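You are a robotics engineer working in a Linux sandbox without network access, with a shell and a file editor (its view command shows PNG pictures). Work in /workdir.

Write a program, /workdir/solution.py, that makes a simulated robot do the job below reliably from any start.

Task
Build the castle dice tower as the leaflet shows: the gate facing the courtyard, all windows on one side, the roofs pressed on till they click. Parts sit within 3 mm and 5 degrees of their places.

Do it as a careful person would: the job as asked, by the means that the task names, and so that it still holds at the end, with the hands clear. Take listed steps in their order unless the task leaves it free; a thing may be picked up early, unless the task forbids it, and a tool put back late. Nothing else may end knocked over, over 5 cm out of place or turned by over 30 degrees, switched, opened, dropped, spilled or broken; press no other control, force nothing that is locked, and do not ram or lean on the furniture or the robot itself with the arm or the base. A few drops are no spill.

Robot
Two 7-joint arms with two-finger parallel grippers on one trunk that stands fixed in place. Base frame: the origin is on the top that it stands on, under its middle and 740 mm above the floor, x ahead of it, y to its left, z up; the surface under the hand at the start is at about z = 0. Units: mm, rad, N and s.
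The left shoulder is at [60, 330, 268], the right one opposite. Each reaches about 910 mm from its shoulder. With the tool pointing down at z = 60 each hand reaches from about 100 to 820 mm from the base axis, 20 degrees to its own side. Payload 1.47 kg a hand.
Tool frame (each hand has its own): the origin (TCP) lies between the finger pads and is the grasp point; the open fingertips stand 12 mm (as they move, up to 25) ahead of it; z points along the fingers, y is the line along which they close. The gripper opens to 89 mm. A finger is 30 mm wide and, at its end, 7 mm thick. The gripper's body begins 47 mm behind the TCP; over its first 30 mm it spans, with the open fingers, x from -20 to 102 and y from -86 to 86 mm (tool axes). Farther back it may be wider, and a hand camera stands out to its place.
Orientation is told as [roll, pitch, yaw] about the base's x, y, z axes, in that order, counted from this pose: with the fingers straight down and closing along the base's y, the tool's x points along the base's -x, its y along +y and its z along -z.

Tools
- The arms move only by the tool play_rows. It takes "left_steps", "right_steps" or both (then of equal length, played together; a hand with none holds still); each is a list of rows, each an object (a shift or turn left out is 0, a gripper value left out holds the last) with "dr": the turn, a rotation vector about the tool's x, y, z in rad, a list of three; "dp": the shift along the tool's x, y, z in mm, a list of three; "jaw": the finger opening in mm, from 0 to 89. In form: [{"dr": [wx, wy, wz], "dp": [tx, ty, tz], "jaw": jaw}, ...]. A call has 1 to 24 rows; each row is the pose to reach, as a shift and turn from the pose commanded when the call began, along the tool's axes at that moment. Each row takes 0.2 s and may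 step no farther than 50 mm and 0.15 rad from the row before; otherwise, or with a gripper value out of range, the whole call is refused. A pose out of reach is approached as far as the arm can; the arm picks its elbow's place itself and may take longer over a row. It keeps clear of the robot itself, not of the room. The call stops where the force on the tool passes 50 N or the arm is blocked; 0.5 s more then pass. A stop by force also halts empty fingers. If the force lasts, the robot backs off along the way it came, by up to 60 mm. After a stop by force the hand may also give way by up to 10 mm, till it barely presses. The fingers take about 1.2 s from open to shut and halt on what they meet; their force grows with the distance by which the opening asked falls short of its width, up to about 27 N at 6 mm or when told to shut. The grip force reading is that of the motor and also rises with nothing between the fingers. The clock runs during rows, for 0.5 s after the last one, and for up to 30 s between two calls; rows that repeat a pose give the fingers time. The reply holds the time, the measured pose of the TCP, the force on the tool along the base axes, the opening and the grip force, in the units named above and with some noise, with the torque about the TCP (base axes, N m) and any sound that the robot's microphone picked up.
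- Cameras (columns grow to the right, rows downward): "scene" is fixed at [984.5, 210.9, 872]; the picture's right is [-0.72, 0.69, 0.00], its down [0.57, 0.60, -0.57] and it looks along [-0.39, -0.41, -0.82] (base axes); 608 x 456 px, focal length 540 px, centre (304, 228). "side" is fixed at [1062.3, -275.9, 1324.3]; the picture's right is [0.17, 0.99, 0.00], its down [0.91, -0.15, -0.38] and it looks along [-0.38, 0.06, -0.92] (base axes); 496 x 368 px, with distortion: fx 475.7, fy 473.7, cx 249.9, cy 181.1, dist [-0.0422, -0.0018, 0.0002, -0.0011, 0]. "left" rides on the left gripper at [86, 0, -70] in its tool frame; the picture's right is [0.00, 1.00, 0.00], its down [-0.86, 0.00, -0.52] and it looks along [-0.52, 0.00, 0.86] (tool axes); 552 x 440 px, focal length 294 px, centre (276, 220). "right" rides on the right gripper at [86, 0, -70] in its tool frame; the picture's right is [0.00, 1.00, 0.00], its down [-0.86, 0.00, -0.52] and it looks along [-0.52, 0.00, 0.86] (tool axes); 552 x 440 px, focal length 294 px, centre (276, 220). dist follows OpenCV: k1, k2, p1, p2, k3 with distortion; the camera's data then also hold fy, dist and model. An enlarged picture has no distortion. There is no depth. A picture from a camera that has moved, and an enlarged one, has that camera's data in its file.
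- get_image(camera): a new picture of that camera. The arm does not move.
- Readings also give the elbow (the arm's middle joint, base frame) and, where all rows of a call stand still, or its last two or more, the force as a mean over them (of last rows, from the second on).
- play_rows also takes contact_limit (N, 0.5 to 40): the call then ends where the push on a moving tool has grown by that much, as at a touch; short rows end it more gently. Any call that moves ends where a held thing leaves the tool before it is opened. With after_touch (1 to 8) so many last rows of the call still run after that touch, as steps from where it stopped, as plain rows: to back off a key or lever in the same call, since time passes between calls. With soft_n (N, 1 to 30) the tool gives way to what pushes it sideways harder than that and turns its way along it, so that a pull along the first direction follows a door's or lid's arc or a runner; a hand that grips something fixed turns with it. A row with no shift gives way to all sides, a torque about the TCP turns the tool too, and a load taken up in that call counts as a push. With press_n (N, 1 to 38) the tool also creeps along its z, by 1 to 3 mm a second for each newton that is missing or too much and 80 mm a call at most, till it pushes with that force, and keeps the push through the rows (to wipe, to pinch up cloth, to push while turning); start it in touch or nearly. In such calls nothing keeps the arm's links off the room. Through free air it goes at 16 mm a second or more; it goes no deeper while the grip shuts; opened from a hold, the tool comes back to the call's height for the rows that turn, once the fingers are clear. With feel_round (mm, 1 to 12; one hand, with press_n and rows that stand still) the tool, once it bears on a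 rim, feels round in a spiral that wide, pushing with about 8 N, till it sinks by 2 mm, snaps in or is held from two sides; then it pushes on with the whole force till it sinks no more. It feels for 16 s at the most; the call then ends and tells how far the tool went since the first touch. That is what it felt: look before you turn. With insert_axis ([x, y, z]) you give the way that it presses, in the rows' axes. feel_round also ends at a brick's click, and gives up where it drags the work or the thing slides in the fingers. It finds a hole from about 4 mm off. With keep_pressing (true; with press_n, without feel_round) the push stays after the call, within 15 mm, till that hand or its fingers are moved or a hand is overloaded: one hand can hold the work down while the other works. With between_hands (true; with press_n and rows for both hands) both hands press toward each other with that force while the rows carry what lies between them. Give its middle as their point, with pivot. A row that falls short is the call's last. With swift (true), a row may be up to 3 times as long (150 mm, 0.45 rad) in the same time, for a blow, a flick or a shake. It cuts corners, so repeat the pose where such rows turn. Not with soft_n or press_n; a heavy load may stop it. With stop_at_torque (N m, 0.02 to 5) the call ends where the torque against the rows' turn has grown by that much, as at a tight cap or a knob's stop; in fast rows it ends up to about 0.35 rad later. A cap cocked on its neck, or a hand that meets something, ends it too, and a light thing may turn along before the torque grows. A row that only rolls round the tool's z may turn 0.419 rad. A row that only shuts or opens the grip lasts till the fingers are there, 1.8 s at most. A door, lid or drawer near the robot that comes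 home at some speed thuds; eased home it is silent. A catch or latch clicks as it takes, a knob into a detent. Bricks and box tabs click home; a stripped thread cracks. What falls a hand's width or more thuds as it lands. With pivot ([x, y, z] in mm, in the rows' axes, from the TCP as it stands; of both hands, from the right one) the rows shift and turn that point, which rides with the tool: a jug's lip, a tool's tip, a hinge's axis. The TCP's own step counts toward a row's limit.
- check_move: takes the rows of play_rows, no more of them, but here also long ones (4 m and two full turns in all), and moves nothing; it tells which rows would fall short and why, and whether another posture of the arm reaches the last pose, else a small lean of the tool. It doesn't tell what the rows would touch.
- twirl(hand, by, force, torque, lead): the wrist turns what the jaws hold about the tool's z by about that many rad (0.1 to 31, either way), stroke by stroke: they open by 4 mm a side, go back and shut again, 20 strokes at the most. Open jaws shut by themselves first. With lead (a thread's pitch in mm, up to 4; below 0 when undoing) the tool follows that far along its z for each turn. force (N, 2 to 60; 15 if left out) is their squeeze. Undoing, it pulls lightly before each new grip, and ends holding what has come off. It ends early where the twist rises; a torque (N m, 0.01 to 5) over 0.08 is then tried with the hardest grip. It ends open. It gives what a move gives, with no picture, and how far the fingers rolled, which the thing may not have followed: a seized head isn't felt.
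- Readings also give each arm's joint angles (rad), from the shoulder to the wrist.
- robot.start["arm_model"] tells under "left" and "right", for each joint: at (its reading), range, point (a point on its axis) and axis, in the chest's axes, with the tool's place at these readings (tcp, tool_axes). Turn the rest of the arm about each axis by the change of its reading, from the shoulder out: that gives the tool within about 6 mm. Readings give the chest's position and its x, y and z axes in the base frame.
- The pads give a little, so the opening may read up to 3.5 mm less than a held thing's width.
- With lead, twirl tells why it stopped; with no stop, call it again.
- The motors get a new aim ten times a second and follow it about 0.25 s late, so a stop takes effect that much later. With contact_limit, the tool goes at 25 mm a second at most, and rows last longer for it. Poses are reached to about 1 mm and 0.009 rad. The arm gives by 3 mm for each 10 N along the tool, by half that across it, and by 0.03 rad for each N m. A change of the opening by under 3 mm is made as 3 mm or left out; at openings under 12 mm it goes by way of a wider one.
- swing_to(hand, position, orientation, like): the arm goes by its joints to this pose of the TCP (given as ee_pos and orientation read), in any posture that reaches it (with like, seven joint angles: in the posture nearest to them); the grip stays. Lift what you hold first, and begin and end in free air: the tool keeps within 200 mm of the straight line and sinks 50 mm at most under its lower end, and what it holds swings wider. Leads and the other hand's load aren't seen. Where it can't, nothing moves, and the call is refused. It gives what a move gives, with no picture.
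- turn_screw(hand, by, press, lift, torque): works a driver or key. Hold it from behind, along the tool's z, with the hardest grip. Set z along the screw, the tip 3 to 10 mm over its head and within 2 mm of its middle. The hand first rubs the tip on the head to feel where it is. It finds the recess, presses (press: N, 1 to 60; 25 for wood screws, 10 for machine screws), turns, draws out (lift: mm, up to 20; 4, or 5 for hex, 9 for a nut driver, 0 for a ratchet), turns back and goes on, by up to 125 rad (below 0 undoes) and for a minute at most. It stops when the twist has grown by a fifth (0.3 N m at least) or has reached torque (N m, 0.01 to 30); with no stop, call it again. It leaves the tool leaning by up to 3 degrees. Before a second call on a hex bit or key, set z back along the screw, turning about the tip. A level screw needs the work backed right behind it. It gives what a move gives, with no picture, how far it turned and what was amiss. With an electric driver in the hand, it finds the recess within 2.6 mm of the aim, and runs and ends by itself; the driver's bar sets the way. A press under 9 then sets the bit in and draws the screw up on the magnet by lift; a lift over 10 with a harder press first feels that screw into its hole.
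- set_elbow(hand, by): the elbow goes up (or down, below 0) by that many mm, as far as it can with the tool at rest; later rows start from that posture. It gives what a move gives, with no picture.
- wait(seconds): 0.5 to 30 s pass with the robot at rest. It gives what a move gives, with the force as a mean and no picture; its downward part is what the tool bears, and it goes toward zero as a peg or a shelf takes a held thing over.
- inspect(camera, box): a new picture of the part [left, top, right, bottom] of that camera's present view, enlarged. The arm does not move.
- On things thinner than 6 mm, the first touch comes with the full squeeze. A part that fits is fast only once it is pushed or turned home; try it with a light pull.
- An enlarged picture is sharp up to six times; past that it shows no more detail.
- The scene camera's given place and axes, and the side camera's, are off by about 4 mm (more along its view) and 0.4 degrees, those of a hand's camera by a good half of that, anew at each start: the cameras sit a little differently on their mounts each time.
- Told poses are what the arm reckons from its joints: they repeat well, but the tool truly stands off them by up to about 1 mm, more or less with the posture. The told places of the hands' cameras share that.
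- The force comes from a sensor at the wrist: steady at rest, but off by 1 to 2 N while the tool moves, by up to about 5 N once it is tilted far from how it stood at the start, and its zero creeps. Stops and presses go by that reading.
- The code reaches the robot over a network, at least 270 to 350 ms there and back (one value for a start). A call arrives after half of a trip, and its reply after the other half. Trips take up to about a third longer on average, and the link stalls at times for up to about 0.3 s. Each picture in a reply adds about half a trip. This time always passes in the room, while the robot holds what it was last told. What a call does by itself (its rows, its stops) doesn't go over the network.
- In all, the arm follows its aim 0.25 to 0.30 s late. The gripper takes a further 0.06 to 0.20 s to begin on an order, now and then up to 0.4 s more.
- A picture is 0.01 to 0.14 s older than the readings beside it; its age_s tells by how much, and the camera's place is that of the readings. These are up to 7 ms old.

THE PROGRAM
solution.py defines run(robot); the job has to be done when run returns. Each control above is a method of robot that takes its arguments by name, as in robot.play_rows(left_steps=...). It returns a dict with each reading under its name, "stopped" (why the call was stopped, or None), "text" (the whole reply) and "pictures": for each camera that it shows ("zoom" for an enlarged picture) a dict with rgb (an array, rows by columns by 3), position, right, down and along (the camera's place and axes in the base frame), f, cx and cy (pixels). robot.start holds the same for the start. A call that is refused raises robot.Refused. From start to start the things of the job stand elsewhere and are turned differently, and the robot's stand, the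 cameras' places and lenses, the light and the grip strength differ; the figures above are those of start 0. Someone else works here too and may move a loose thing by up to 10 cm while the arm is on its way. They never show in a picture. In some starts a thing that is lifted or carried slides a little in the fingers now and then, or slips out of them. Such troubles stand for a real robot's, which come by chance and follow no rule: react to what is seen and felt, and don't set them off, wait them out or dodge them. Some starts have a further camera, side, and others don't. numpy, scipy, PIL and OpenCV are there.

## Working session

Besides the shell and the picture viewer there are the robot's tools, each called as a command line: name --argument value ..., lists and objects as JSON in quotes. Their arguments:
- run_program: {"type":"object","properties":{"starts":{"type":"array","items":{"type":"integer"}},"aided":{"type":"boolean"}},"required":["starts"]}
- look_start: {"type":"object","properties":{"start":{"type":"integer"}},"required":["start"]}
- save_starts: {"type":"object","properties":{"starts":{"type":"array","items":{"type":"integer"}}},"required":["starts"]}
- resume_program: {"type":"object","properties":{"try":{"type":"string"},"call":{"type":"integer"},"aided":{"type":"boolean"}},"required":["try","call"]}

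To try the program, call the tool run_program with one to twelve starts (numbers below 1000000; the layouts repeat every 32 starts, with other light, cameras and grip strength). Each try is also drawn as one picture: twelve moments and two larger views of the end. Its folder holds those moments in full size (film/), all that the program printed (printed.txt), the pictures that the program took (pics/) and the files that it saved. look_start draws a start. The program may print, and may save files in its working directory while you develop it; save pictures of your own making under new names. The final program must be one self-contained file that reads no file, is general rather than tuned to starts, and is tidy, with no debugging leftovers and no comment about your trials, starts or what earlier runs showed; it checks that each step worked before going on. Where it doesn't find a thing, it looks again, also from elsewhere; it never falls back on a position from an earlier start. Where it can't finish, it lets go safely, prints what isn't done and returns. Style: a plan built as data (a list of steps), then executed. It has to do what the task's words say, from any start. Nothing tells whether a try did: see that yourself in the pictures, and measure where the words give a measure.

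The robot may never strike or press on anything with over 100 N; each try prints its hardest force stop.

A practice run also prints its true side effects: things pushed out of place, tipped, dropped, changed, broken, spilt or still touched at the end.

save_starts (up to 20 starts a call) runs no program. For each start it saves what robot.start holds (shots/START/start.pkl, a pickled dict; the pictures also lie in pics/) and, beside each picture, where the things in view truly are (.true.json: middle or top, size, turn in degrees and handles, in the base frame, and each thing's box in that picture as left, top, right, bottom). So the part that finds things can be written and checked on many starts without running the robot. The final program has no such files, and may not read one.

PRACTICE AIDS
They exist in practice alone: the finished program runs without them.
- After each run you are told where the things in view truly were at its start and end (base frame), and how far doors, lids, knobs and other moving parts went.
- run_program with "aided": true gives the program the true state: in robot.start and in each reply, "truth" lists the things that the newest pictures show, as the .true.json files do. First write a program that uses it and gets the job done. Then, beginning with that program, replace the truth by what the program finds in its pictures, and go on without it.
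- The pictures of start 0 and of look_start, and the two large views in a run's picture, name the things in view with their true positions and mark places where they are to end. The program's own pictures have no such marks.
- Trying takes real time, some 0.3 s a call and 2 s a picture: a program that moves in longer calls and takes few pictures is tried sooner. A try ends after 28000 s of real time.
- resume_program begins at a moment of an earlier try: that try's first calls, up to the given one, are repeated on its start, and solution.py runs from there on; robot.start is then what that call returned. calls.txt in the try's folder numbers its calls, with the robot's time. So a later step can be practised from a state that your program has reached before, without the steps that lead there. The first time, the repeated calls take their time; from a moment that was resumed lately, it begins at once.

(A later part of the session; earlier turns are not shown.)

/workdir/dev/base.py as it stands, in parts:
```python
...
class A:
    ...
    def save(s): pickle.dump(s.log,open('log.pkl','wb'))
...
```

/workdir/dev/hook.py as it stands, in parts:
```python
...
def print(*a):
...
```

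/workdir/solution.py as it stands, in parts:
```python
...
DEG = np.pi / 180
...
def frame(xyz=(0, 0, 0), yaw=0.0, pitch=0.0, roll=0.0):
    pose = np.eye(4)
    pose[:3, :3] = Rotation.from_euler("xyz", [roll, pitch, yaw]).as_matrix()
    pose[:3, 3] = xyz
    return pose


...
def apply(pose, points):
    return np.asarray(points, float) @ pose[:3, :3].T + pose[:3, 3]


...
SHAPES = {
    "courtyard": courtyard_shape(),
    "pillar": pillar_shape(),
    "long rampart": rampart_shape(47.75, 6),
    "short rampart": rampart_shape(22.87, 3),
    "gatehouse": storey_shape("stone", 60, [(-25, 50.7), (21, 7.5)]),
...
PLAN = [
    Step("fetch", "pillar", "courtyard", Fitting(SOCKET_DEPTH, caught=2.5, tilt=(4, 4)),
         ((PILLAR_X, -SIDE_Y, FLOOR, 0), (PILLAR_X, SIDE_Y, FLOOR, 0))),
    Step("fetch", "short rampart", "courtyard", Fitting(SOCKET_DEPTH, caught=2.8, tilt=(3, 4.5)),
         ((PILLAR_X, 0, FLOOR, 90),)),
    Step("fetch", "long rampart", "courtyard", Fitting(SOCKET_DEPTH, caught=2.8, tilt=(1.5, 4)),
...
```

run_program --starts '[288,290,291,293,297,300,301,306,309,314,317,319]'

```text
start 288: the program ran to its end; ended at 1429 s after 607 calls; force stops 0; side effects: none; picture: runs/053_start288/film.png
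truly, at the start (base frame, mm): castle courtyard middle [556.0, -203.0, 7.0], turned 81.0 degrees; grey gatehouse middle [491.0, -430.0, 34.0], turned 92.0 degrees; beige storey middle [614.0, -546.0, 28.0], turned 92.0 degrees; purple storey middle [611.0, -426.0, 28.0], turned 92.0 degrees; battlement crown middle [494.0, -550.0, 24.0], turned 92.0 degrees; long rampart middle [650.0, 50.0, 21.0], turned 90.0 degrees; long rampart middle [595.0, 50.0, 21.0], turned 90.0 degrees; short rampart middle [650.0, 170.0, 21.0], turned 180.0 degrees; corner pillar middle [465.0, 0.0, 26.0], turned 90.0 degrees; red pennant middle [465.0, 125.0, 30.0], turned 90.0 degrees; corner pillar middle [465.0, 55.0, 26.0], turned 90.0 degrees; yellow pennant middle [465.0, 190.0, 30.0], turned 90.0 degrees; blue turret roof middle [533.0, 5.0, 17.0], turned 90.0 degrees; blue turret roof middle [511.0, 48.0, 11.0], turned -99.0 degrees; blue turret roof middle [542.0, 94.0, 11.0], turned -59.0 degrees; blue turret roof middle [533.0, 170.0, 17.0], turned 90.0 degrees
truly, at the end (base frame, mm): castle courtyard middle [556.0, -203.0, 7.0], turned 81.0 degrees; grey gatehouse middle [546.0, -266.0, 38.0], turned 81.0 degrees; beige storey middle [546.0, -266.0, 86.0], turned 81.0 degrees; purple storey middle [546.0, -266.0, 128.0], turned 81.0 degrees; battlement crown middle [546.0, -266.0, 166.0], turned 80.0 degrees; long rampart middle [524.0, -179.0, 25.0], turned 81.0 degrees; long rampart middle [595.0, -190.0, 25.0], turned 81.0 degrees; short rampart middle [570.0, -123.0, 25.0], turned 81.0 degrees; corner pillar middle [605.0, -129.0, 30.0], turned 80.0 degrees; red pennant middle [386.0, -18.0, 4.0], turned -2.0 degrees; corner pillar middle [534.0, -117.0, 30.0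], turned 81.0 degrees; yellow pennant middle [464.0, 190.0, 29.0], turned 90.0 degrees; blue turret roof middle [564.0, -292.0, 193.0], turned 36.0 degrees; blue turret roof middle [521.0, -284.0, 193.0], turned -128.0 degrees; blue turret roof middle [528.0, -241.0, 193.0], turned 129.0 degrees; blue turret roof middle [572.0, -248.0, 193.0], turned -51.0 degrees
fetch: the red pennant slipped out of the fingers
fetch: the red pennant slipped out of the fingers
fetch: no grip suited the red pennant where it lay
fetch: no grip suited the red pennant where it lay
fetch: no grip suited the red pennant where it lay
fetch: no grip suited the red pennant where it lay
fetch: no grip suited the red pennant where it lay
fetch: no grip suited the red pennant where it lay
fetch: no grip suited the red pennant where it lay
fetch: no grip suited the red pennant where it lay
fetch: no grip suited the red pennant where it lay
fetch: no grip suited the red pennant where it lay
Not done: fetch red pennant, turn red pennant, fetch yellow pennant, turn yellow pennant

start 290: the program ran to its end; ended at 858 s after 428 calls; force stops 0; side effects: none; picture: runs/053_start290/film.png
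truly, at the start (base frame, mm): castle courtyard middle [519.0, -167.0, 7.0], turned 155.0 degrees; grey gatehouse middle [491.0, -446.0, 34.0], turned 94.0 degrees; beige storey middle [620.0, -557.0, 28.0], turned 94.0 degrees; purple storey middle [610.0, -437.0, 28.0], turned 94.0 degrees; battlement crown middle [500.0, -566.0, 24.0], turned 94.0 degrees; long rampart middle [650.0, 50.0, 21.0], turned 90.0 degrees; long rampart middle [595.0, 50.0, 21.0], turned 90.0 degrees; short rampart middle [650.0, 170.0, 21.0], turned 180.0 degrees; corner pillar middle [465.0, 0.0, 26.0], turned 90.0 degrees; red pennant middle [465.0, 125.0, 30.0], turned 90.0 degrees; corner pillar middle [465.0, 55.0, 26.0], turned 90.0 degrees; yellow pennant middle [465.0, 190.0, 30.0], turned 90.0 degrees; blue turret roof middle [533.0, 5.0, 17.0], turned 90.0 degrees; blue turret roof middle [559.0, 73.0, 11.0], turned 76.0 degrees; blue turret roof middle [533.0, 115.0, 17.0], turned 90.0 degrees; blue turret roof middle [533.0, 170.0, 17.0], turned 90.0 degrees
truly, at the end (base frame, mm): castle courtyard middle [519.0, -167.0, 7.0], turned 155.0 degrees; grey gatehouse middle [577.0, -194.0, 38.0], turned 155.0 degrees; beige storey middle [578.0, -194.0, 86.0], turned 155.0 degrees; purple storey middle [578.0, -194.0, 128.0], turned 155.0 degrees; battlement crown middle [578.0, -194.0, 166.0], turned 155.0 degrees; long rampart middle [487.0, -192.0, 25.0], turned 155.0 degrees; long rampart middle [517.0, -127.0, 25.0], turned 155.0 degrees; short rampart middle [446.0, -133.0, 25.0], turned -25.0 degrees; corner pillar middle [430.0, -166.0, 30.0], turned 65.0 degrees; red pennant middle [451.0, -96.0, 64.0], turned 155.0 degrees; corner pillar middle [461.0, -101.0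, 30.0], turned 155.0 degrees; yellow pennant middle [421.0, -162.0, 64.0], turned 155.0 degrees; blue turret roof middle [588.0, -223.0, 193.0], turned 36.0 degrees; blue turret roof middle [567.0, -165.0, 193.0], turned 96.0 degrees; blue turret roof middle [548.0, -205.0, 193.0], turned 80.0 degrees; blue turret roof middle [607.0, -183.0, 193.0], turned 20.0 degrees
The castle is built.

start 291: the program ran to its end; ended at 1402 s after 597 calls; force stops 0; side effects: none; picture: runs/053_start291/film.png
truly, at the start (base frame, mm): castle courtyard middle [520.0, -181.0, 7.0], turned -140.0 degrees; grey gatehouse middle [488.0, -425.0, 34.0], turned 88.0 degrees; beige storey middle [605.0, -549.0, 28.0], turned 88.0 degrees; purple storey middle [608.0, -429.0, 28.0], turned 88.0 degrees; battlement crown middle [485.0, -545.0, 24.0], turned 88.0 degrees; long rampart middle [644.0, 48.0, 21.0], turned 88.0 degrees; long rampart middle [589.0, 50.0, 21.0], turned 88.0 degrees; short rampart middle [647.0, 168.0, 21.0], turned 178.0 degrees; corner pillar middle [458.0, 3.0, 26.0], turned 88.0 degrees; red pennant middle [461.0, 129.0, 30.0], turned 88.0 degrees; corner pillar middle [459.0, 58.0, 26.0], turned 88.0 degrees; yellow pennant middle [463.0, 194.0, 30.0], turned 88.0 degrees; blue turret roof middle [526.0, 6.0, 17.0], turned 88.0 degrees; blue turret roof middle [527.0, 61.0, 17.0], turned 88.0 degrees; blue turret roof middle [514.0, 103.0, 11.0], turned 93.0 degrees; blue turret roof middle [531.0, 171.0, 17.0], turned 88.0 degrees
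truly, at the end (base frame, mm): castle courtyard middle [520.0, -181.0, 7.0], turned -140.0 degrees; grey gatehouse middle [569.0, -140.0, 38.0], turned -140.0 degrees; beige storey middle [570.0, -140.0, 86.0], turned -140.0 degrees; purple storey middle [570.0, -140.0, 128.0], turned -141.0 degrees; battlement crown middle [569.0, -140.0, 166.0], turned -140.0 degrees; long rampart middle [528.0, -220.0, 25.0], turned -140.0 degrees; long rampart middle [483.0, -165.0, 25.0], turned 40.0 degrees; short rampart middle [458.0, -233.0, 25.0], turned -140.0 degrees; corner pillar middle [435.0, -205.0, 30.0], turned 40.0 degrees; red pennant middle [427.0, -212.0, 64.0], turned -141.0 degrees; corner pillar middle [481.0, -260.0, 30.0], turned -50.0 degrees; yellow pennant middle [473.0, -267.0, 64.0], turned -140.0 degrees; blue turret roof middle [567.0, -171.0, 193.0], turned 144.0 degrees; blue turret roof middle [600.0, -143.0, 193.0], turned 179.0 degrees; blue turret roof middle [572.0, -109.0, 193.0], turned 69.0 degrees; blue turret roof middle [539.0, -137.0, 193.0], turned 10.0 degrees
fetch: the long rampart slipped out of the fingers
fetch: no grip suited the long rampart where it lay
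fetch: no grip suited the long rampart where it lay
The castle is built.

start 293: the program ran to its end; ended at 975 s after 479 calls; force stops 0; side effects: none; picture: runs/053_start293/film.png
truly, at the start (base frame, mm): castle courtyard middle [538.0, -162.0, 7.0], turned -150.0 degrees; grey gatehouse middle [493.0, -444.0, 34.0], turned 93.0 degrees; beige storey middle [619.0, -557.0, 28.0], turned 93.0 degrees; purple storey middle [613.0, -437.0, 28.0], turned 93.0 degrees; battlement crown middle [499.0, -563.0, 24.0], turned 93.0 degrees; long rampart middle [650.0, 50.0, 21.0], turned 90.0 degrees; long rampart middle [595.0, 50.0, 21.0], turned 90.0 degrees; short rampart middle [650.0, 170.0, 21.0], turned 180.0 degrees; corner pillar middle [465.0, 0.0, 26.0], turned 90.0 degrees; red pennant middle [465.0, 125.0, 30.0], turned 90.0 degrees; corner pillar middle [465.0, 55.0, 26.0], turned 90.0 degrees; yellow pennant middle [465.0, 190.0, 30.0], turned 90.0 degrees; blue turret roof middle [533.0, 5.0, 17.0], turned 90.0 degrees; blue turret roof middle [541.0, 87.0, 11.0], turned -95.0 degrees; blue turret roof middle [579.0, 146.0, 11.0], turned 48.0 degrees; blue turret roof middle [533.0, 170.0, 17.0], turned 90.0 degrees
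truly, at the end (base frame, mm): castle courtyard middle [539.0, -161.0, 7.0], turned -150.0 degrees; grey gatehouse middle [594.0, -129.0, 38.0], turned -150.0 degrees; beige storey middle [594.0, -129.0, 86.0], turned -150.0 degrees; purple storey middle [594.0, -130.0, 128.0], turned -150.0 degrees; battlement crown middle [594.0, -130.0, 166.0], turned 121.0 degrees; long rampart middle [504.0, -140.0, 25.0], turned -149.0 degrees; long rampart middle [541.0, -202.0, 25.0], turned 30.0 degrees; short rampart middle [469.0, -203.0, 25.0], turned 30.0 degrees; corner pillar middle [487.0, -233.0, 30.0], turned -60.0 degrees; red pennant middle [442.0, -177.0, 64.0], turned -149.0 degrees; corner pillar middle [451.0, -172.0, 30.0], turned 121.0 degrees; yellow pennant middle [478.0, -239.0, 64.0], turned -149.0 degrees; blue turret roof middle [624.0, -138.0, 193.0], turned 16.0 degrees; blue turret roof middle [587.0, -160.0, 193.0], turned -88.0 degrees; blue turret roof middle [602.0, -100.0, 193.0], turned 61.0 degrees; blue turret roof middle [564.0, -122.0, 193.0], turned -14.0 degrees
The castle is built.

start 297: the program ran to its end; ended at 1001 s after 483 calls; force stops 0; side effects: none; picture: runs/053_start297/film.png
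truly, at the start (base frame, mm): castle courtyard middle [516.0, -173.0, 7.0], turned -164.0 degrees; grey gatehouse middle [490.0, -448.0, 34.0], turned 93.0 degrees; beige storey middle [617.0, -561.0, 28.0], turned 93.0 degrees; purple storey middle [610.0, -441.0, 28.0], turned 93.0 degrees; battlement crown middle [498.0, -568.0, 24.0], turned 93.0 degrees; long rampart middle [649.0, 61.0, 21.0], turned 93.0 degrees; long rampart middle [594.0, 58.0, 21.0], turned 93.0 degrees; short rampart middle [642.0, 180.0, 21.0], turned -177.0 degrees; corner pillar middle [467.0, 1.0, 26.0], turned 93.0 degrees; red pennant middle [460.0, 126.0, 30.0], turned 93.0 degrees; corner pillar middle [464.0, 56.0, 26.0], turned 93.0 degrees; yellow pennant middle [457.0, 191.0, 30.0], turned 93.0 degrees; blue turret roof middle [534.0, 10.0, 17.0], turned 93.0 degrees; blue turret roof middle [531.0, 64.0, 17.0], turned 93.0 degrees; blue turret roof middle [541.0, 135.0, 11.0], turned 144.0 degrees; blue turret roof middle [526.0, 174.0, 17.0], turned 93.0 degrees
truly, at the end (base frame, mm): castle courtyard middle [516.0, -173.0, 7.0], turned -164.0 degrees; grey gatehouse middle [578.0, -156.0, 38.0], turned -164.0 degrees; beige storey middle [578.0, -156.0, 86.0], turned -164.0 degrees; purple storey middle [579.0, -156.0, 128.0], turned -164.0 degrees; battlement crown middle [579.0, -156.0, 166.0], turned -164.0 degrees; long rampart middle [508.0, -213.0, 25.0], turned -164.0 degrees; long rampart middle [488.0, -143.0, 25.0], turned -164.0 degrees; short rampart middle [438.0, -195.0, 25.0], turned -164.0 degrees; corner pillar middle [448.0, -230.0, 30.0], turned -164.0 degrees; red pennant middle [418.0, -164.0, 64.0], turned -163.0 degrees; corner pillar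 middle [429.0, -160.0, 30.0], turned 16.0 degrees; yellow pennant middle [438.0, -232.0, 64.0], turned -165.0 degrees; blue turret roof middle [606.0, -171.0, 193.0], turned 0.0 degrees; blue turret roof middle [594.0, -129.0, 193.0], turned 121.0 degrees; blue turret roof middle [563.0, -183.0, 193.0], turned -104.0 degrees; blue turret roof middle [551.0, -141.0, 193.0], turned -4.0 degrees
fetch: the fingers did not get hold of the roof
The castle is built.

start 300: the program ran to its end; ended at 1045 s after 510 calls; force stops 0; side effects: none; picture: runs/053_start300/film.png
truly, at the start (base frame, mm): castle courtyard middle [523.0, -178.0, 7.0], turned 33.0 degrees; grey gatehouse middle [492.0, -432.0, 34.0], turned 90.0 degrees; beige storey middle [613.0, -551.0, 28.0], turned 90.0 degrees; purple storey middle [612.0, -431.0, 28.0], turned 90.0 degrees; battlement crown middle [493.0, -552.0, 24.0], turned 90.0 degrees; long rampart middle [655.0, 52.0, 21.0], turned 89.0 degrees; long rampart middle [600.0, 52.0, 21.0], turned 89.0 degrees; short rampart middle [656.0, 172.0, 21.0], turned 179.0 degrees; corner pillar middle [469.0, 3.0, 26.0], turned 89.0 degrees; red pennant middle [471.0, 129.0, 30.0], turned 89.0 degrees; corner pillar middle [470.0, 58.0, 26.0], turned 89.0 degrees; yellow pennant middle [471.0, 194.0, 30.0], turned 89.0 degrees; blue turret roof middle [537.0, 8.0, 17.0], turned 89.0 degrees; blue turret roof middle [538.0, 63.0, 17.0], turned 89.0 degrees; blue turret roof middle [573.0, 113.0, 11.0], turned 21.0 degrees; blue turret roof middle [539.0, 173.0, 17.0], turned 89.0 degrees
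truly, at the end (base frame, mm): castle courtyard middle [523.0, -178.0, 7.0], turned 33.0 degrees; grey gatehouse middle [470.0, -212.0, 38.0], turned 33.0 degrees; beige storey middle [470.0, -212.0, 86.0], turned 33.0 degrees; purple storey middle [470.0, -212.0, 128.0], turned 33.0 degrees; battlement crown middle [470.0, -212.0, 166.0], turned -58.0 degrees; long rampart middle [559.0, -198.0, 25.0], turned -147.0 degrees; long rampart middle [520.0, -137.0, 25.0], turned 33.0 degrees; short rampart middle [592.0, -134.0, 25.0], turned 32.0 degrees; corner pillar middle [611.0, -164.0, 30.0], turned -58.0 degrees; red pennant middle [620.0, -159.0, 64.0], turned 34.0 degrees; corner pillar middle [572.0, -104.0, 30.0], turned 33.0 degrees; yellow pennant middle [581.0, -98.0, 64.0], turned 33.0 degrees; blue turret roof middle [501.0, -219.0, 193.0], turned 138.0 degrees; blue turret roof middle [463.0, -242.0, 193.0], turned -118.0 degrees; blue turret roof middle [477.0, -182.0, 193.0], turned 95.0 degrees; blue turret roof middle [440.0, -205.0, 193.0], turned 169.0 degrees
fetch: the pillar slipped out of the fingers
The castle is built.

start 301: the program ran to its end; ended at 943 s after 446 calls; force stops 0; side effects: none; picture: runs/053_start301/film.png
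truly, at the start (base frame, mm): castle courtyard middle [538.0, -188.0, 7.0], turned 60.0 degrees; grey gatehouse middle [500.0, -438.0, 34.0], turned 95.0 degrees; beige storey middle [629.0, -548.0, 28.0], turned 95.0 degrees; purple storey middle [620.0, -428.0, 28.0], turned 95.0 degrees; battlement crown middle [510.0, -557.0, 24.0], turned 95.0 degrees; long rampart middle [657.0, 50.0, 21.0], turned 86.0 degrees; long rampart middle [602.0, 54.0, 21.0], turned 86.0 degrees; short rampart middle [666.0, 170.0, 21.0], turned 176.0 degrees; corner pillar middle [469.0, 14.0, 26.0], turned 86.0 degrees; red pennant middle [478.0, 140.0, 30.0], turned 86.0 degrees; corner pillar middle [473.0, 69.0, 26.0], turned 86.0 degrees; yellow pennant middle [483.0, 204.0, 30.0], turned 86.0 degrees; blue turret roof middle [537.0, 14.0, 17.0], turned 86.0 degrees; blue turret roof middle [541.0, 69.0, 17.0], turned 86.0 degrees; blue turret roof middle [590.0, 143.0, 11.0], turned 83.0 degrees; blue turret roof middle [550.0, 179.0, 17.0], turned 86.0 degrees
truly, at the end (base frame, mm): castle courtyard middle [538.0, -188.0, 7.0], turned 60.0 degrees; grey gatehouse middle [506.0, -243.0, 38.0], turned 60.0 degrees; beige storey middle [506.0, -243.0, 86.0], turned 60.0 degrees; purple storey middle [506.0, -243.0, 128.0], turned 60.0 degrees; battlement crown middle [506.0, -243.0, 166.0], turned 59.0 degrees; long rampart middle [578.0, -190.0, 25.0], turned -121.0 degrees; long rampart middle [517.0, -153.0, 25.0], turned 60.0 degrees; short rampart middle [579.0, -119.0, 25.0], turned 60.0 degrees; corner pillar middle [548.0, -100.0, 30.0], turned -30.0 degrees; red pennant middle [615.0, -128.0, 64.0], turned 61.0 degrees; corner pillar middle [610.0, -137.0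, 30.0], turned 59.0 degrees; yellow pennant middle [553.0, -91.0, 64.0], turned 59.0 degrees; blue turret roof middle [536.0, -236.0, 193.0], turned -2.0 degrees; blue turret roof middle [476.0, -251.0, 193.0], turned 28.0 degrees; blue turret roof middle [498.0, -213.0, 193.0], turned 69.0 degrees; blue turret roof middle [514.0, -273.0, 193.0], turned 42.0 degrees
The castle is built.

start 306: the program ran to its end; ended at 1017 s after 488 calls; force stops 0; side effects: none; picture: runs/053_start306/film.png
truly, at the start (base frame, mm): castle courtyard middle [534.0, -201.0, 7.0], turned -33.0 degrees; grey gatehouse middle [509.0, -402.0, 34.0], turned 82.0 degrees; beige storey middle [610.0, -538.0, 28.0], turned 82.0 degrees; purple storey middle [627.0, -419.0, 28.0], turned 82.0 degrees; battlement crown middle [491.0, -520.0, 24.0], turned 82.0 degrees; long rampart middle [655.0, 61.0, 21.0], turned 93.0 degrees; long rampart middle [600.0, 57.0, 21.0], turned 93.0 degrees; short rampart middle [648.0, 180.0, 21.0], turned -177.0 degrees; corner pillar middle [473.0, 0.0, 26.0], turned 93.0 degrees; red pennant middle [465.0, 125.0, 30.0], turned 93.0 degrees; corner pillar middle [470.0, 55.0, 26.0], turned 93.0 degrees; yellow pennant middle [462.0, 190.0, 30.0], turned 93.0 degrees; blue turret roof middle [540.0, 9.0, 17.0], turned 93.0 degrees; blue turret roof middle [537.0, 64.0, 17.0], turned 93.0 degrees; blue turret roof middle [551.0, 112.0, 11.0], turned -131.0 degrees; blue turret roof middle [531.0, 174.0, 17.0], turned 93.0 degrees
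truly, at the end (base frame, mm): castle courtyard middle [534.0, -201.0, 7.0], turned -33.0 degrees; grey gatehouse middle [481.0, -166.0, 38.0], turned -33.0 degrees; beige storey middle [481.0, -166.0, 86.0], turned -33.0 degrees; purple storey middle [482.0, -167.0, 128.0], turned -33.0 degrees; battlement crown middle [482.0, -167.0, 166.0], turned -123.0 degrees; long rampart middle [569.0, -181.0, 25.0], turned 147.0 degrees; long rampart middle [531.0, -242.0, 25.0], turned 147.0 degrees; short rampart middle [602.0, -245.0, 25.0], turned 147.0 degrees; corner pillar middle [583.0, -275.0, 30.0], turned -32.0 degrees; red pennant middle [592.0, -281.0, 64.0], turned -33.0 degrees; corner pillar middle [622.0, -215.0, 30.0], turned 147.0 degrees; yellow pennant middle [631.0, -221.0, 64.0], turned -32.0 degrees; blue turret roof middle [488.0, -197.0, 193.0], turned -141.0 degrees; blue turret roof middle [512.0, -160.0, 193.0], turned 14.0 degrees; blue turret roof middle [475.0, -136.0, 193.0], turned 72.0 degrees; blue turret roof middle [451.0, -173.0, 193.0], turned -107.0 degrees
fetch: the fingers did not get hold of the roof
The castle is built.

start 309: the program ran to its end; ended at 971 s after 457 calls; force stops 0; side effects: none; picture: runs/053_start309/film.png
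truly, at the start (base frame, mm): castle courtyard middle [556.0, -209.0, 7.0], turned 34.0 degrees; grey gatehouse middle [484.0, -413.0, 34.0], turned 90.0 degrees; beige storey middle [604.0, -533.0, 28.0], turned 90.0 degrees; purple storey middle [604.0, -413.0, 28.0], turned 90.0 degrees; battlement crown middle [484.0, -533.0, 24.0], turned 90.0 degrees; long rampart middle [657.0, 49.0, 21.0], turned 87.0 degrees; long rampart middle [603.0, 52.0, 21.0], turned 87.0 degrees; short rampart middle [663.0, 169.0, 21.0], turned 177.0 degrees; corner pillar middle [470.0, 8.0, 26.0], turned 87.0 degrees; red pennant middle [476.0, 133.0, 30.0], turned 87.0 degrees; corner pillar middle [473.0, 63.0, 26.0], turned 87.0 degrees; yellow pennant middle [479.0, 198.0, 30.0], turned 87.0 degrees; blue turret roof middle [539.0, 10.0, 17.0], turned 87.0 degrees; blue turret roof middle [581.0, 56.0, 11.0], turned -10.0 degrees; blue turret roof middle [570.0, 125.0, 11.0], turned -149.0 degrees; blue turret roof middle [546.0, 175.0, 17.0], turned 87.0 degrees
truly, at the end (base frame, mm): castle courtyard middle [557.0, -209.0, 7.0], turned 34.0 degrees; grey gatehouse middle [504.0, -245.0, 38.0], turned 34.0 degrees; beige storey middle [505.0, -245.0, 86.0], turned 34.0 degrees; purple storey middle [505.0, -245.0, 128.0], turned 34.0 degrees; battlement crown middle [504.0, -245.0, 166.0], turned 124.0 degrees; long rampart middle [592.0, -228.0, 25.0], turned -146.0 degrees; long rampart middle [553.0, -168.0, 25.0], turned 34.0 degrees; short rampart middle [624.0, -163.0, 25.0], turned -146.0 degrees; corner pillar middle [604.0, -133.0, 30.0], turned -146.0 degrees; red pennant middle [653.0, -187.0, 64.0], turned 34.0 degrees; corner pillar middle [645.0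, -193.0, 30.0], turned -146.0 degrees; yellow pennant middle [613.0, -127.0, 64.0], turned 36.0 degrees; blue turret roof middle [535.0, -251.0, 193.0], turned -39.0 degrees; blue turret roof middle [510.0, -214.0, 193.0], turned 96.0 degrees; blue turret roof middle [498.0, -275.0, 193.0], turned -85.0 degrees; blue turret roof middle [474.0, -239.0, 193.0], turned -131.0 degrees
The castle is built.

start 314: the program ran to its end; ended at 1059 s after 504 calls; force stops 0; side effects: none; picture: runs/053_start314/film.png
truly, at the start (base frame, mm): castle courtyard middle [535.0, -202.0, 7.0], turned -92.0 degrees; grey gatehouse middle [485.0, -412.0, 34.0], turned 94.0 degrees; beige storey middle [613.0, -524.0, 28.0], turned 94.0 degrees; purple storey middle [605.0, -404.0, 28.0], turned 94.0 degrees; battlement crown middle [493.0, -532.0, 24.0], turned 94.0 degrees; long rampart middle [643.0, 61.0, 21.0], turned 90.0 degrees; long rampart middle [588.0, 60.0, 21.0], turned 90.0 degrees; short rampart middle [642.0, 181.0, 21.0], turned -180.0 degrees; corner pillar middle [458.0, 9.0, 26.0], turned 90.0 degrees; red pennant middle [457.0, 135.0, 30.0], turned 90.0 degrees; corner pillar middle [458.0, 64.0, 26.0], turned 90.0 degrees; yellow pennant middle [457.0, 200.0, 30.0], turned 90.0 degrees; blue turret roof middle [526.0, 15.0, 17.0], turned 90.0 degrees; blue turret roof middle [526.0, 70.0, 17.0], turned 90.0 degrees; blue turret roof middle [497.0, 105.0, 11.0], turned -93.0 degrees; blue turret roof middle [525.0, 180.0, 17.0], turned 90.0 degrees
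truly, at the end (base frame, mm): castle courtyard middle [535.0, -202.0, 7.0], turned -93.0 degrees; grey gatehouse middle [538.0, -138.0, 38.0], turned -93.0 degrees; beige storey middle [538.0, -138.0, 86.0], turned -93.0 degrees; purple storey middle [538.0, -137.0, 128.0], turned -93.0 degrees; battlement crown middle [538.0, -137.0, 166.0], turned 177.0 degrees; long rampart middle [498.0, -219.0, 25.0], turned 87.0 degrees; long rampart middle [570.0, -223.0, 25.0], turned -93.0 degrees; short rampart middle [531.0, -283.0, 25.0], turned 87.0 degrees; corner pillar middle [567.0, -285.0, 30.0], turned -3.0 degrees; red pennant middle [495.0, -292.0, 64.0], turned -92.0 degrees; corner pillar middle [495.0, -281.0, 30.0], turned -2.0 degrees; yellow pennant middle [567.0, -295.0, 64.0], turned -92.0 degrees; blue turret roof middle [561.0, -116.0, 193.0], turned 162.0 degrees; blue turret roof middle [559.0, -160.0, 193.0], turned -4.0 degrees; blue turret roof middle [517.0, -114.0, 193.0], turned 150.0 degrees; blue turret roof middle [515.0, -158.0, 193.0], turned 14.0 degrees
The castle is built.

start 317: the program ran to its end; ended at 1033 s after 485 calls; force stops 0; side effects: none; picture: runs/053_start317/film.png
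truly, at the start (base frame, mm): castle courtyard middle [550.0, -233.0, 7.0], turned -11.0 degrees; grey gatehouse middle [498.0, -443.0, 34.0], turned 89.0 degrees; beige storey middle [616.0, -565.0, 28.0], turned 89.0 degrees; purple storey middle [618.0, -445.0, 28.0], turned 89.0 degrees; battlement crown middle [496.0, -563.0, 24.0], turned 89.0 degrees; long rampart middle [641.0, 49.0, 21.0], turned 86.0 degrees; long rampart middle [587.0, 53.0, 21.0], turned 86.0 degrees; short rampart middle [651.0, 168.0, 21.0], turned 176.0 degrees; corner pillar middle [453.0, 13.0, 26.0], turned 86.0 degrees; red pennant middle [463.0, 138.0, 30.0], turned 86.0 degrees; corner pillar middle [457.0, 68.0, 26.0], turned 86.0 degrees; yellow pennant middle [468.0, 203.0, 30.0], turned 86.0 degrees; blue turret roof middle [521.0, 13.0, 17.0], turned 86.0 degrees; blue turret roof middle [545.0, 57.0, 11.0], turned -118.0 degrees; blue turret roof middle [530.0, 122.0, 17.0], turned 86.0 degrees; blue turret roof middle [534.0, 177.0, 17.0], turned 86.0 degrees
truly, at the end (base frame, mm): castle courtyard middle [550.0, -233.0, 7.0], turned -11.0 degrees; grey gatehouse middle [488.0, -221.0, 38.0], turned -11.0 degrees; beige storey middle [488.0, -220.0, 86.0], turned -11.0 degrees; purple storey middle [488.0, -220.0, 128.0], turned -11.0 degrees; battlement crown middle [488.0, -220.0, 166.0], turned -101.0 degrees; long rampart middle [576.0, -202.0, 25.0], turned 169.0 degrees; long rampart middle [561.0, -272.0, 25.0], turned -11.0 degrees; short rampart middle [630.0, -249.0, 25.0], turned 169.0 degrees; corner pillar middle [637.0, -214.0, 30.0], turned -11.0 degrees; red pennant middle [633.0, -287.0, 64.0], turned -12.0 degrees; corner pillar middle [623.0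, -284.0, 30.0], turned -11.0 degrees; yellow pennant middle [647.0, -216.0, 64.0], turned -10.0 degrees; blue turret roof middle [471.0, -194.0, 193.0], turned -118.0 degrees; blue turret roof middle [505.0, -246.0, 193.0], turned -70.0 degrees; blue turret roof middle [462.0, -238.0, 193.0], turned -118.0 degrees; blue turret roof middle [514.0, -203.0, 193.0], turned -132.0 degrees
The castle is built.

start 319: the program ran to its end; ended at 1174 s after 606 calls; force stops 0; side effects: none; picture: runs/053_start319/film.png
truly, at the start (base frame, mm): castle courtyard middle [568.0, -194.0, 7.0], turned 102.0 degrees; grey gatehouse middle [497.0, -447.0, 34.0], turned 85.0 degrees; beige storey middle [606.0, -578.0, 28.0], turned 85.0 degrees; purple storey middle [617.0, -458.0, 28.0], turned 85.0 degrees; battlement crown middle [486.0, -566.0, 24.0], turned 85.0 degrees; long rampart middle [658.0, 64.0, 21.0], turned 93.0 degrees; long rampart middle [603.0, 61.0, 21.0], turned 93.0 degrees; short rampart middle [651.0, 184.0, 21.0], turned -177.0 degrees; corner pillar middle [476.0, 4.0, 26.0], turned 93.0 degrees; red pennant middle [469.0, 129.0, 30.0], turned 93.0 degrees; corner pillar middle [473.0, 59.0, 26.0], turned 93.0 degrees; yellow pennant middle [465.0, 194.0, 30.0], turned 93.0 degrees; blue turret roof middle [543.0, 12.0, 17.0], turned 93.0 degrees; blue turret roof middle [602.0, 129.0, 11.0], turned -93.0 degrees; blue turret roof middle [540.0, 147.0, 11.0], turned 31.0 degrees; blue turret roof middle [534.0, 177.0, 17.0], turned 93.0 degrees
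truly, at the end (base frame, mm): castle courtyard middle [569.0, -194.0, 7.0], turned 102.0 degrees; grey gatehouse middle [582.0, -257.0, 38.0], turned 102.0 degrees; beige storey middle [582.0, -257.0, 86.0], turned 102.0 degrees; purple storey middle [582.0, -257.0, 128.0], turned 102.0 degrees; battlement crown middle [583.0, -257.0, 166.0], turned 102.0 degrees; long rampart middle [600.0, -169.0, 25.0], turned 102.0 degrees; long rampart middle [529.0, -183.0, 25.0], turned 102.0 degrees; short rampart middle [552.0, -115.0, 25.0], turned 102.0 degrees; corner pillar middle [516.0, -123.0, 30.0], turned -168.0 degrees; red pennant middle [585.0, -97.0, 64.0], turned 101.0 degrees; corner pillar middle [587.0, -108.0, 30.0], turned 102.0 degrees; yellow pennant middle [514.0, -113.0, 64.0], turned 101.0 degrees; blue turret roof middle [566.0, -283.0, 193.0], turned 58.0 degrees; blue turret roof middle [556.0, -240.0, 193.0], turned 131.0 degrees; blue turret roof middle [599.0, -231.0, 193.0], turned 91.0 degrees; blue turret roof middle [609.0, -274.0, 193.0], turned -32.0 degrees
fetch: the roof does not go into its place
The castle is built.
```

```bash
cd /workdir && cat > tmp/meas.py <<'E'
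import sys; sys.path.insert(0,'/workdir')
from solution import *
# order: court, gate, beige, purple, crown, long, long, short, pillar, red, pillar, yellow, 4 roofs : x y z yaw (truth at the end of batch 053)
T={290:"519 -167 7 155;577 -194 38 155;578 -194 86 155;578 -194 128 155;578 -194 166 155;487 -192 25 155;517 -127 25 155;446 -133 25 -25;430 -166 30 65;451 -96 64 155;461 -101 30 155;421 -162 64 155;588 -223 193 0;567 -165 193 0;548 -205 193 0;607 -183 193 0",
291:"520 -181 7 -140;569 -140 38 -140;570 -140 86 -140;570 -140 128 -141;569 -140 166 -140;528 -220 25 -140;483 -165 25 40;458 -233 25 -140;435 -205 30 40;427 -212 64 -141;481 -260 30 -50;473 -267 64 -140;567 -171 193 0;600 -143 193 0;572 -109 193 0;539 -137 193 0",
293:"539 -161 7 -150;594 -129 38 -150;594 -129 86 -150;594 -130 128 -150;594 -130 166 121;504 -140 25 -149;541 -202 25 30;469 -203 25 30;487 -233 30 -60;442 -177 64 -149;451 -172 30 121;478 -239 64 -149;624 -138 193 0;587 -160 193 0;602 -100 193 0;564 -122 193 0",
297:"516 -173 7 -164;578 -156 38 -164;578 -156 86 -164;579 -156 128 -164;579 -156 166 -164;508 -213 25 -164;488 -143 25 -164;438 -195 25 -164;448 -230 30 -164;418 -164 64 -163;429 -160 30 16;438 -232 64 -165;606 -171 193 0;594 -129 193 0;563 -183 193 0;551 -141 193 0",
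300:"523 -178 7 33;470 -212 38 33;470 -212 86 33;470 -212 128 33;470 -212 166 -58;559 -198 25 -147;520 -137 25 33;592 -134 25 32;611 -164 30 -58;620 -159 64 34;572 -104 30 33;581 -98 64 33;501 -219 193 0;463 -242 193 0;477 -182 193 0;440 -205 193 0",
301:"538 -188 7 60;506 -243 38 60;506 -243 86 60;506 -243 128 60;506 -243 166 59;578 -190 25 -121;517 -153 25 60;579 -119 25 60;548 -100 30 -30;615 -128 64 61;610 -137 30 59;553 -91 64 59;536 -236 193 0;476 -251 193 0;498 -213 193 0;514 -273 193 0",
306:"534 -201 7 -33;481 -166 38 -33;481 -166 86 -33;482 -167 128 -33;482 -167 166 -123;569 -181 25 147;531 -242 25 147;602 -245 25 147;583 -275 30 -32;592 -281 64 -33;622 -215 30 147;631 -221 64 -32;488 -197 193 0;512 -160 193 0;475 -136 193 0;451 -173 193 0",
309:"557 -209 7 34;504 -245 38 34;505 -245 86 34;505 -245 128 34;504 -245 166 124;592 -228 25 -146;553 -168 25 34;624 -163 25 -146;604 -133 30 -146;653 -187 64 34;645 -193 30 -146;613 -127 64 36;535 -251 193 0;510 -214 193 0;498 -275 193 0;474 -239 193 0",
314:"535 -202 7 -93;538 -138 38 -93;538 -138 86 -93;538 -137 128 -93;538 -137 166 177;498 -219 25 87;570 -223 25 -93;531 -283 25 87;567 -285 30 -3;495 -292 64 -92;495 -281 30 -2;567 -295 64 -92;561 -116 193 0;559 -160 193 0;517 -114 193 0;515 -158 193 0",
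317:"550 -233 7 -11;488 -221 38 -11;488 -220 86 -11;488 -220 128 -11;488 -220 166 -101;576 -202 25 169;561 -272 25 -11;630 -249 25 169;637 -214 30 -11;633 -287 64 -12;623 -284 30 -11;647 -216 64 -10;471 -194 193 0;505 -246 193 0;462 -238 193 0;514 -203 193 0",
319:"569 -194 7 102;582 -257 38 102;582 -257 86 102;582 -257 128 102;583 -257 166 102;600 -169 25 102;529 -183 25 102;552 -115 25 102;516 -123 30 -168;585 -97 64 101;587 -108 30 102;514 -113 64 101;566 -283 193 0;556 -240 193 0;599 -231 193 0;609 -274 193 0"}
K=['gatehouse','beige storey','purple storey','crown','long rampart','long rampart','short rampart','pillar','red pennant','pillar','yellow pennant']+4*['roof']
S={s.kind:s.seats for s in PLAN if s.action=='fetch'}
sym={'crown':90,'pillar':90,'long rampart':180,'short rampart':180}
for n,t in T.items():
    A=np.array([r.split() for r in t.split(';')],float); C=frame((*A[0,:2],0),A[0,3]*DEG); d=[];a=[]
    for k,r in zip(K,A[1:]):
        m=SHAPES[k].middle
        d.append(min(norm(apply(C@frame(s[:3],s[3]*DEG),m)-r[:3]) for s in S[k]))
        p=sym.get(k,360); a.append(0 if k=='roof' else abs((r[3]-A[0,3]+p/2)%p-p/2))
    print(n,f'worst {max(d):.1f} mm ({K[np.argmax(d)]}), {max(a):.0f} deg')
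E
python tmp/meas.py; ls runs/053_start288/pics | grep png | tail -50 | tr '\n' ' '; tail -150 runs/053_start288/calls.txt | awk '{printf "%s:%s:%s ", $1,$2,substr($4,1,4)}'
```

```text
290 worst 1.4 mm (roof), 0 deg
291 worst 1.5 mm (roof), 1 deg
293 worst 1.9 mm (red pennant), 1 deg
297 worst 2.0 mm (roof), 1 deg
300 worst 2.1 mm (roof), 1 deg
301 worst 1.3 mm (roof), 1 deg
306 worst 1.9 mm (crown), 1 deg
309 worst 1.7 mm (yellow pennant), 2 deg
314 worst 1.8 mm (roof), 1 deg
317 worst 2.0 mm (roof), 1 deg
319 worst 1.4 mm (roof), 1 deg
482_zoom.png 493_zoom.png 494_zoom.png 501_zoom.png 512_zoom.png 513_zoom.png 517_zoom.png 529_zoom.png 530_zoom.png 533_zoom.png 547_zoom.png 548_zoom.png 551_zoom.png 554_zoom.png 555_zoom.png 558_zoom.png 562_zoom.png 563_zoom.png 566_zoom.png 569_zoom.png 570_zoom.png 573_zoom.png 584_zoom.png 585_zoom.png 586_zoom.png 588_zoom.png 594_zoom.png 595_zoom.png 601_zoom.png 604_zoom.png 605_zoom.png 606_zoom.png 607_zoom.png 614_zoom.png 615_zoom.png 621_zoom.png 624_zoom.png 625_zoom.png 626_zoom.png 627_zoom.png 634_zoom.png 635_zoom.png 641_zoom.png 644_zoom.png 645_zoom.png 646_zoom.png 647_zoom.png 654_zoom.png 655_zoom.png 661_zoom.png 458:971.9:play 459:973.6:play 460:975.5:swin 461:977.8:play 462:979.1:wait 463:979.4:insp 464:982.1:insp 465:998.6:swin 466:999.9:wait 467:1000.1:insp 468:1005.9:play 469:1007.4:swin 470:1008.9:swin 471:1010.3:play 472:1013.7:play 473:1019.0:play 474:1020.4:play 475:1022.0:play 476:1024.0:swin 477:1026.2:play 478:1027.5:wait 479:1027.8:insp 480:1029.7:insp 481:1045.8:swin 482:1047.1:wait 483:1047.4:insp 484:1055.7:play 485:1057.2:swin 486:1058.7:swin 487:1060.2:play 488:1063.6:play 489:1065.8:play 490:1067.2:play 491:1068.9:play 492:1070.5:swin 493:1072.0:swin 494:1074.2:play 495:1075.5:wait 496:1075.8:insp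 497:1078.3:insp 498:1084.7:swin 499:1086.0:wait 500:1086.3:insp 501:1092.4:swin 502:1093.7:wait 503:1094.0:insp 504:1096.4:insp 505:1102.4:swin 506:1103.7:wait 507:1104.0:insp 508:1111.6:swin 509:1112.9:wait 510:1113.2:insp 511:1115.4:insp 512:1120.3:swin 513:1121.6:wait 514:1121.9:insp 515:1127.1:swin 516:1128.4:wait 517:1128.7:insp 518:1131.3:insp 519:1142.6:swin 520:1143.9:wait 521:1144.2:insp 522:1150.3:play 523:1151.9:swin 524:1153.5:swin 525:1154.9:play 526:1157.7:play 527:1159.3:play 528:1160.9:swin 529:1162.4:swin 530:1164.8:play 531:1166.1:wait 532:1166.4:insp 533:1169.4:insp 534:1173.8:insp 535:1177.2:insp 536:1183.3:swin 537:1185.9:swin 538:1188.3:swin 539:1190.7:swin 540:1192.0:wait 541:1192.2:insp 542:1194.4:insp 543:1199.4:swin 544:1201.2:swin 545:1203.6:swin 546:1205.1:swin 547:1206.4:wait 548:1206.7:insp 549:1212.0:swin 550:1213.2:wait 551:1213.5:insp 552:1215.9:insp 553:1228.8:insp 554:1240.7:insp 555:1255.3:swin 556:1257.1:swin 557:1258.8:swin 558:1260.6:swin 559:1261.9:wait 560:1262.2:insp 561:1264.7:insp 562:1270.3:swin 563:1272.9:swin 564:1275.2:swin 565:1276.7:swin 566:1278.0:wait 567:1278.3:insp 568:1285.4:swin 569:1286.7:wait 570:1287.0:insp 571:1289.5:insp 572:1302.5:insp 573:1306.9:insp 574:1324.6:swin 575:1326.3:swin 576:1328.1:swin 577:1329.7:swin 578:1331.0:wait 579:1331.3:insp 580:1333.9:insp 581:1339.5:swin 582:1341.5:swin 583:1343.0:swin 584:1345.4:swin 585:1346.7:wait 586:1347.0:insp 587:1353.8:swin 588:1355.1:wait 589:1355.4:insp 590:1357.9:insp 591:1372.0:insp 592:1385.3:insp 593:1401.7:swin 594:1403.4:swin 595:1405.1:swin 596:1406.8:swin 597:1408.1:wait 598:1408.4:insp 599:1410.7:insp 600:1416.0:swin 601:1418.5:swin 602:1421.0:swin 603:1422.5:swin 604:1423.8:wait 605:1424.1:insp 606:1426.6:swin 607:1429.0:swin 
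```

View /workdir/runs/053_start288/film.png

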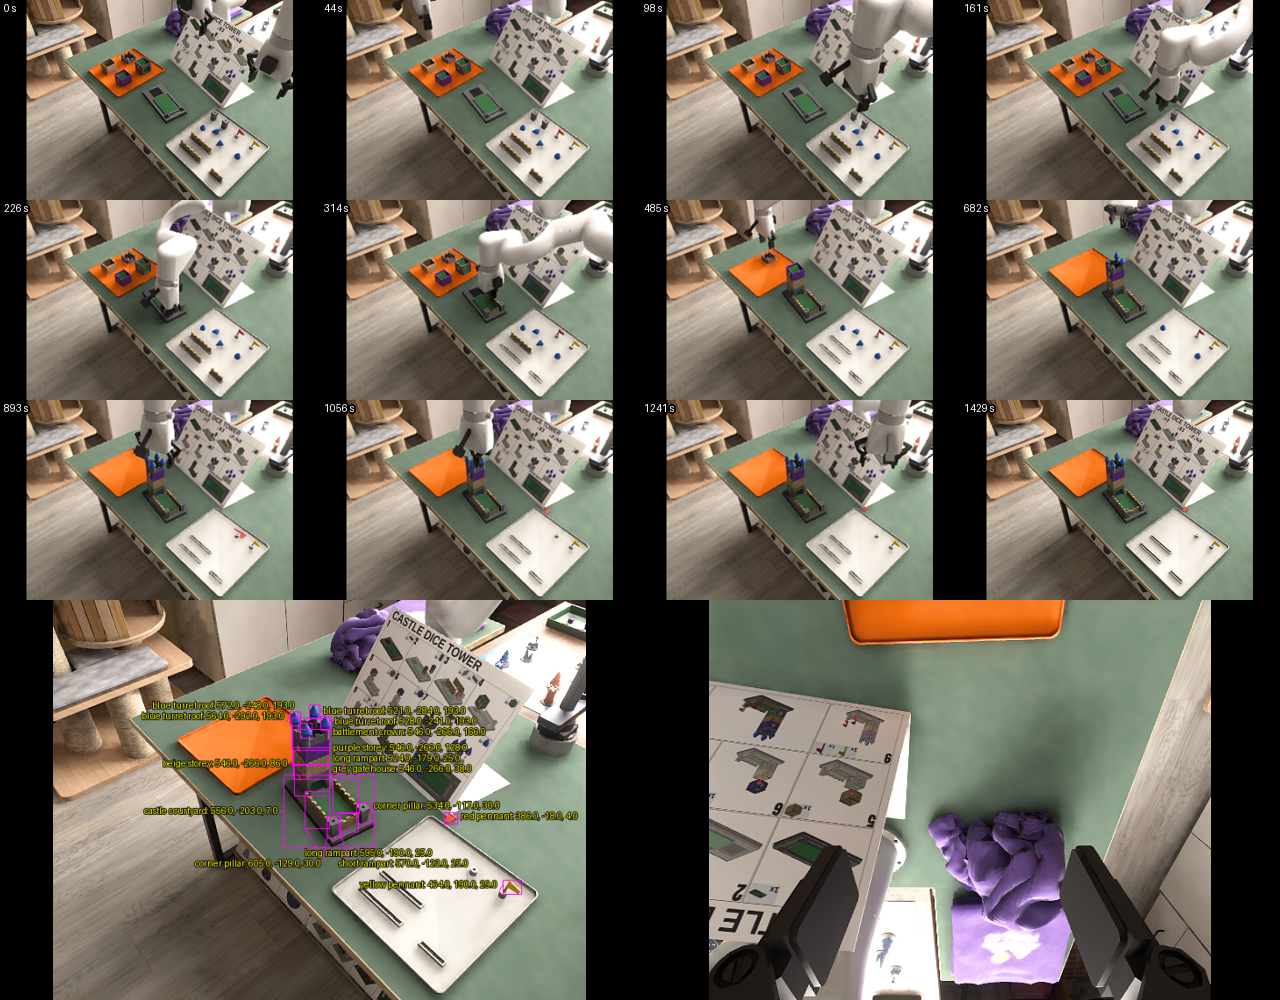

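```bash
cd /workdir && python3 - <<'E'
from PIL import Image, ImageDraw
names=['482','501','517','533','551','573','588','647']
W=Image.new('RGB',(4*440,2*360))
for k,n in enumerate(names):
    im=Image.open(f'runs/053_start288/pics/{n}_zoom.png').convert('RGB'); im.thumbnail((440,360))
    ImageDraw.Draw(im).text((4,4),n,fill=(255,0,255)); W.paste(im,((k%4)*440,(k//4)*360))
W.save('tmp/m288.png')
import glob
W=Image.new('RGB',(4*480,3*360))
for k,n in enumerate([290,291,293,297,300,301,306,309,314,317,319]):
    im=Image.open(sorted(glob.glob(f'runs/053_start{n}/film/*.png'))[-1]).convert('RGB').crop((53,0,586,400)).resize((480,360))
    ImageDraw.Draw(im).text((4,4),str(n),fill=(255,0,255)); W.paste(im,((k%4)*480,(k//4)*360))
W.save('tmp/ends.png')
E
cmp solution.py tmp/final_053.py && cmp solution.py runs/053_start319/solution.py && echo "solution.py is the tested build"; grep -n "open(\|pickle\|truth\|start[0-9]" solution.py
```

```text
solution.py is the tested build
```

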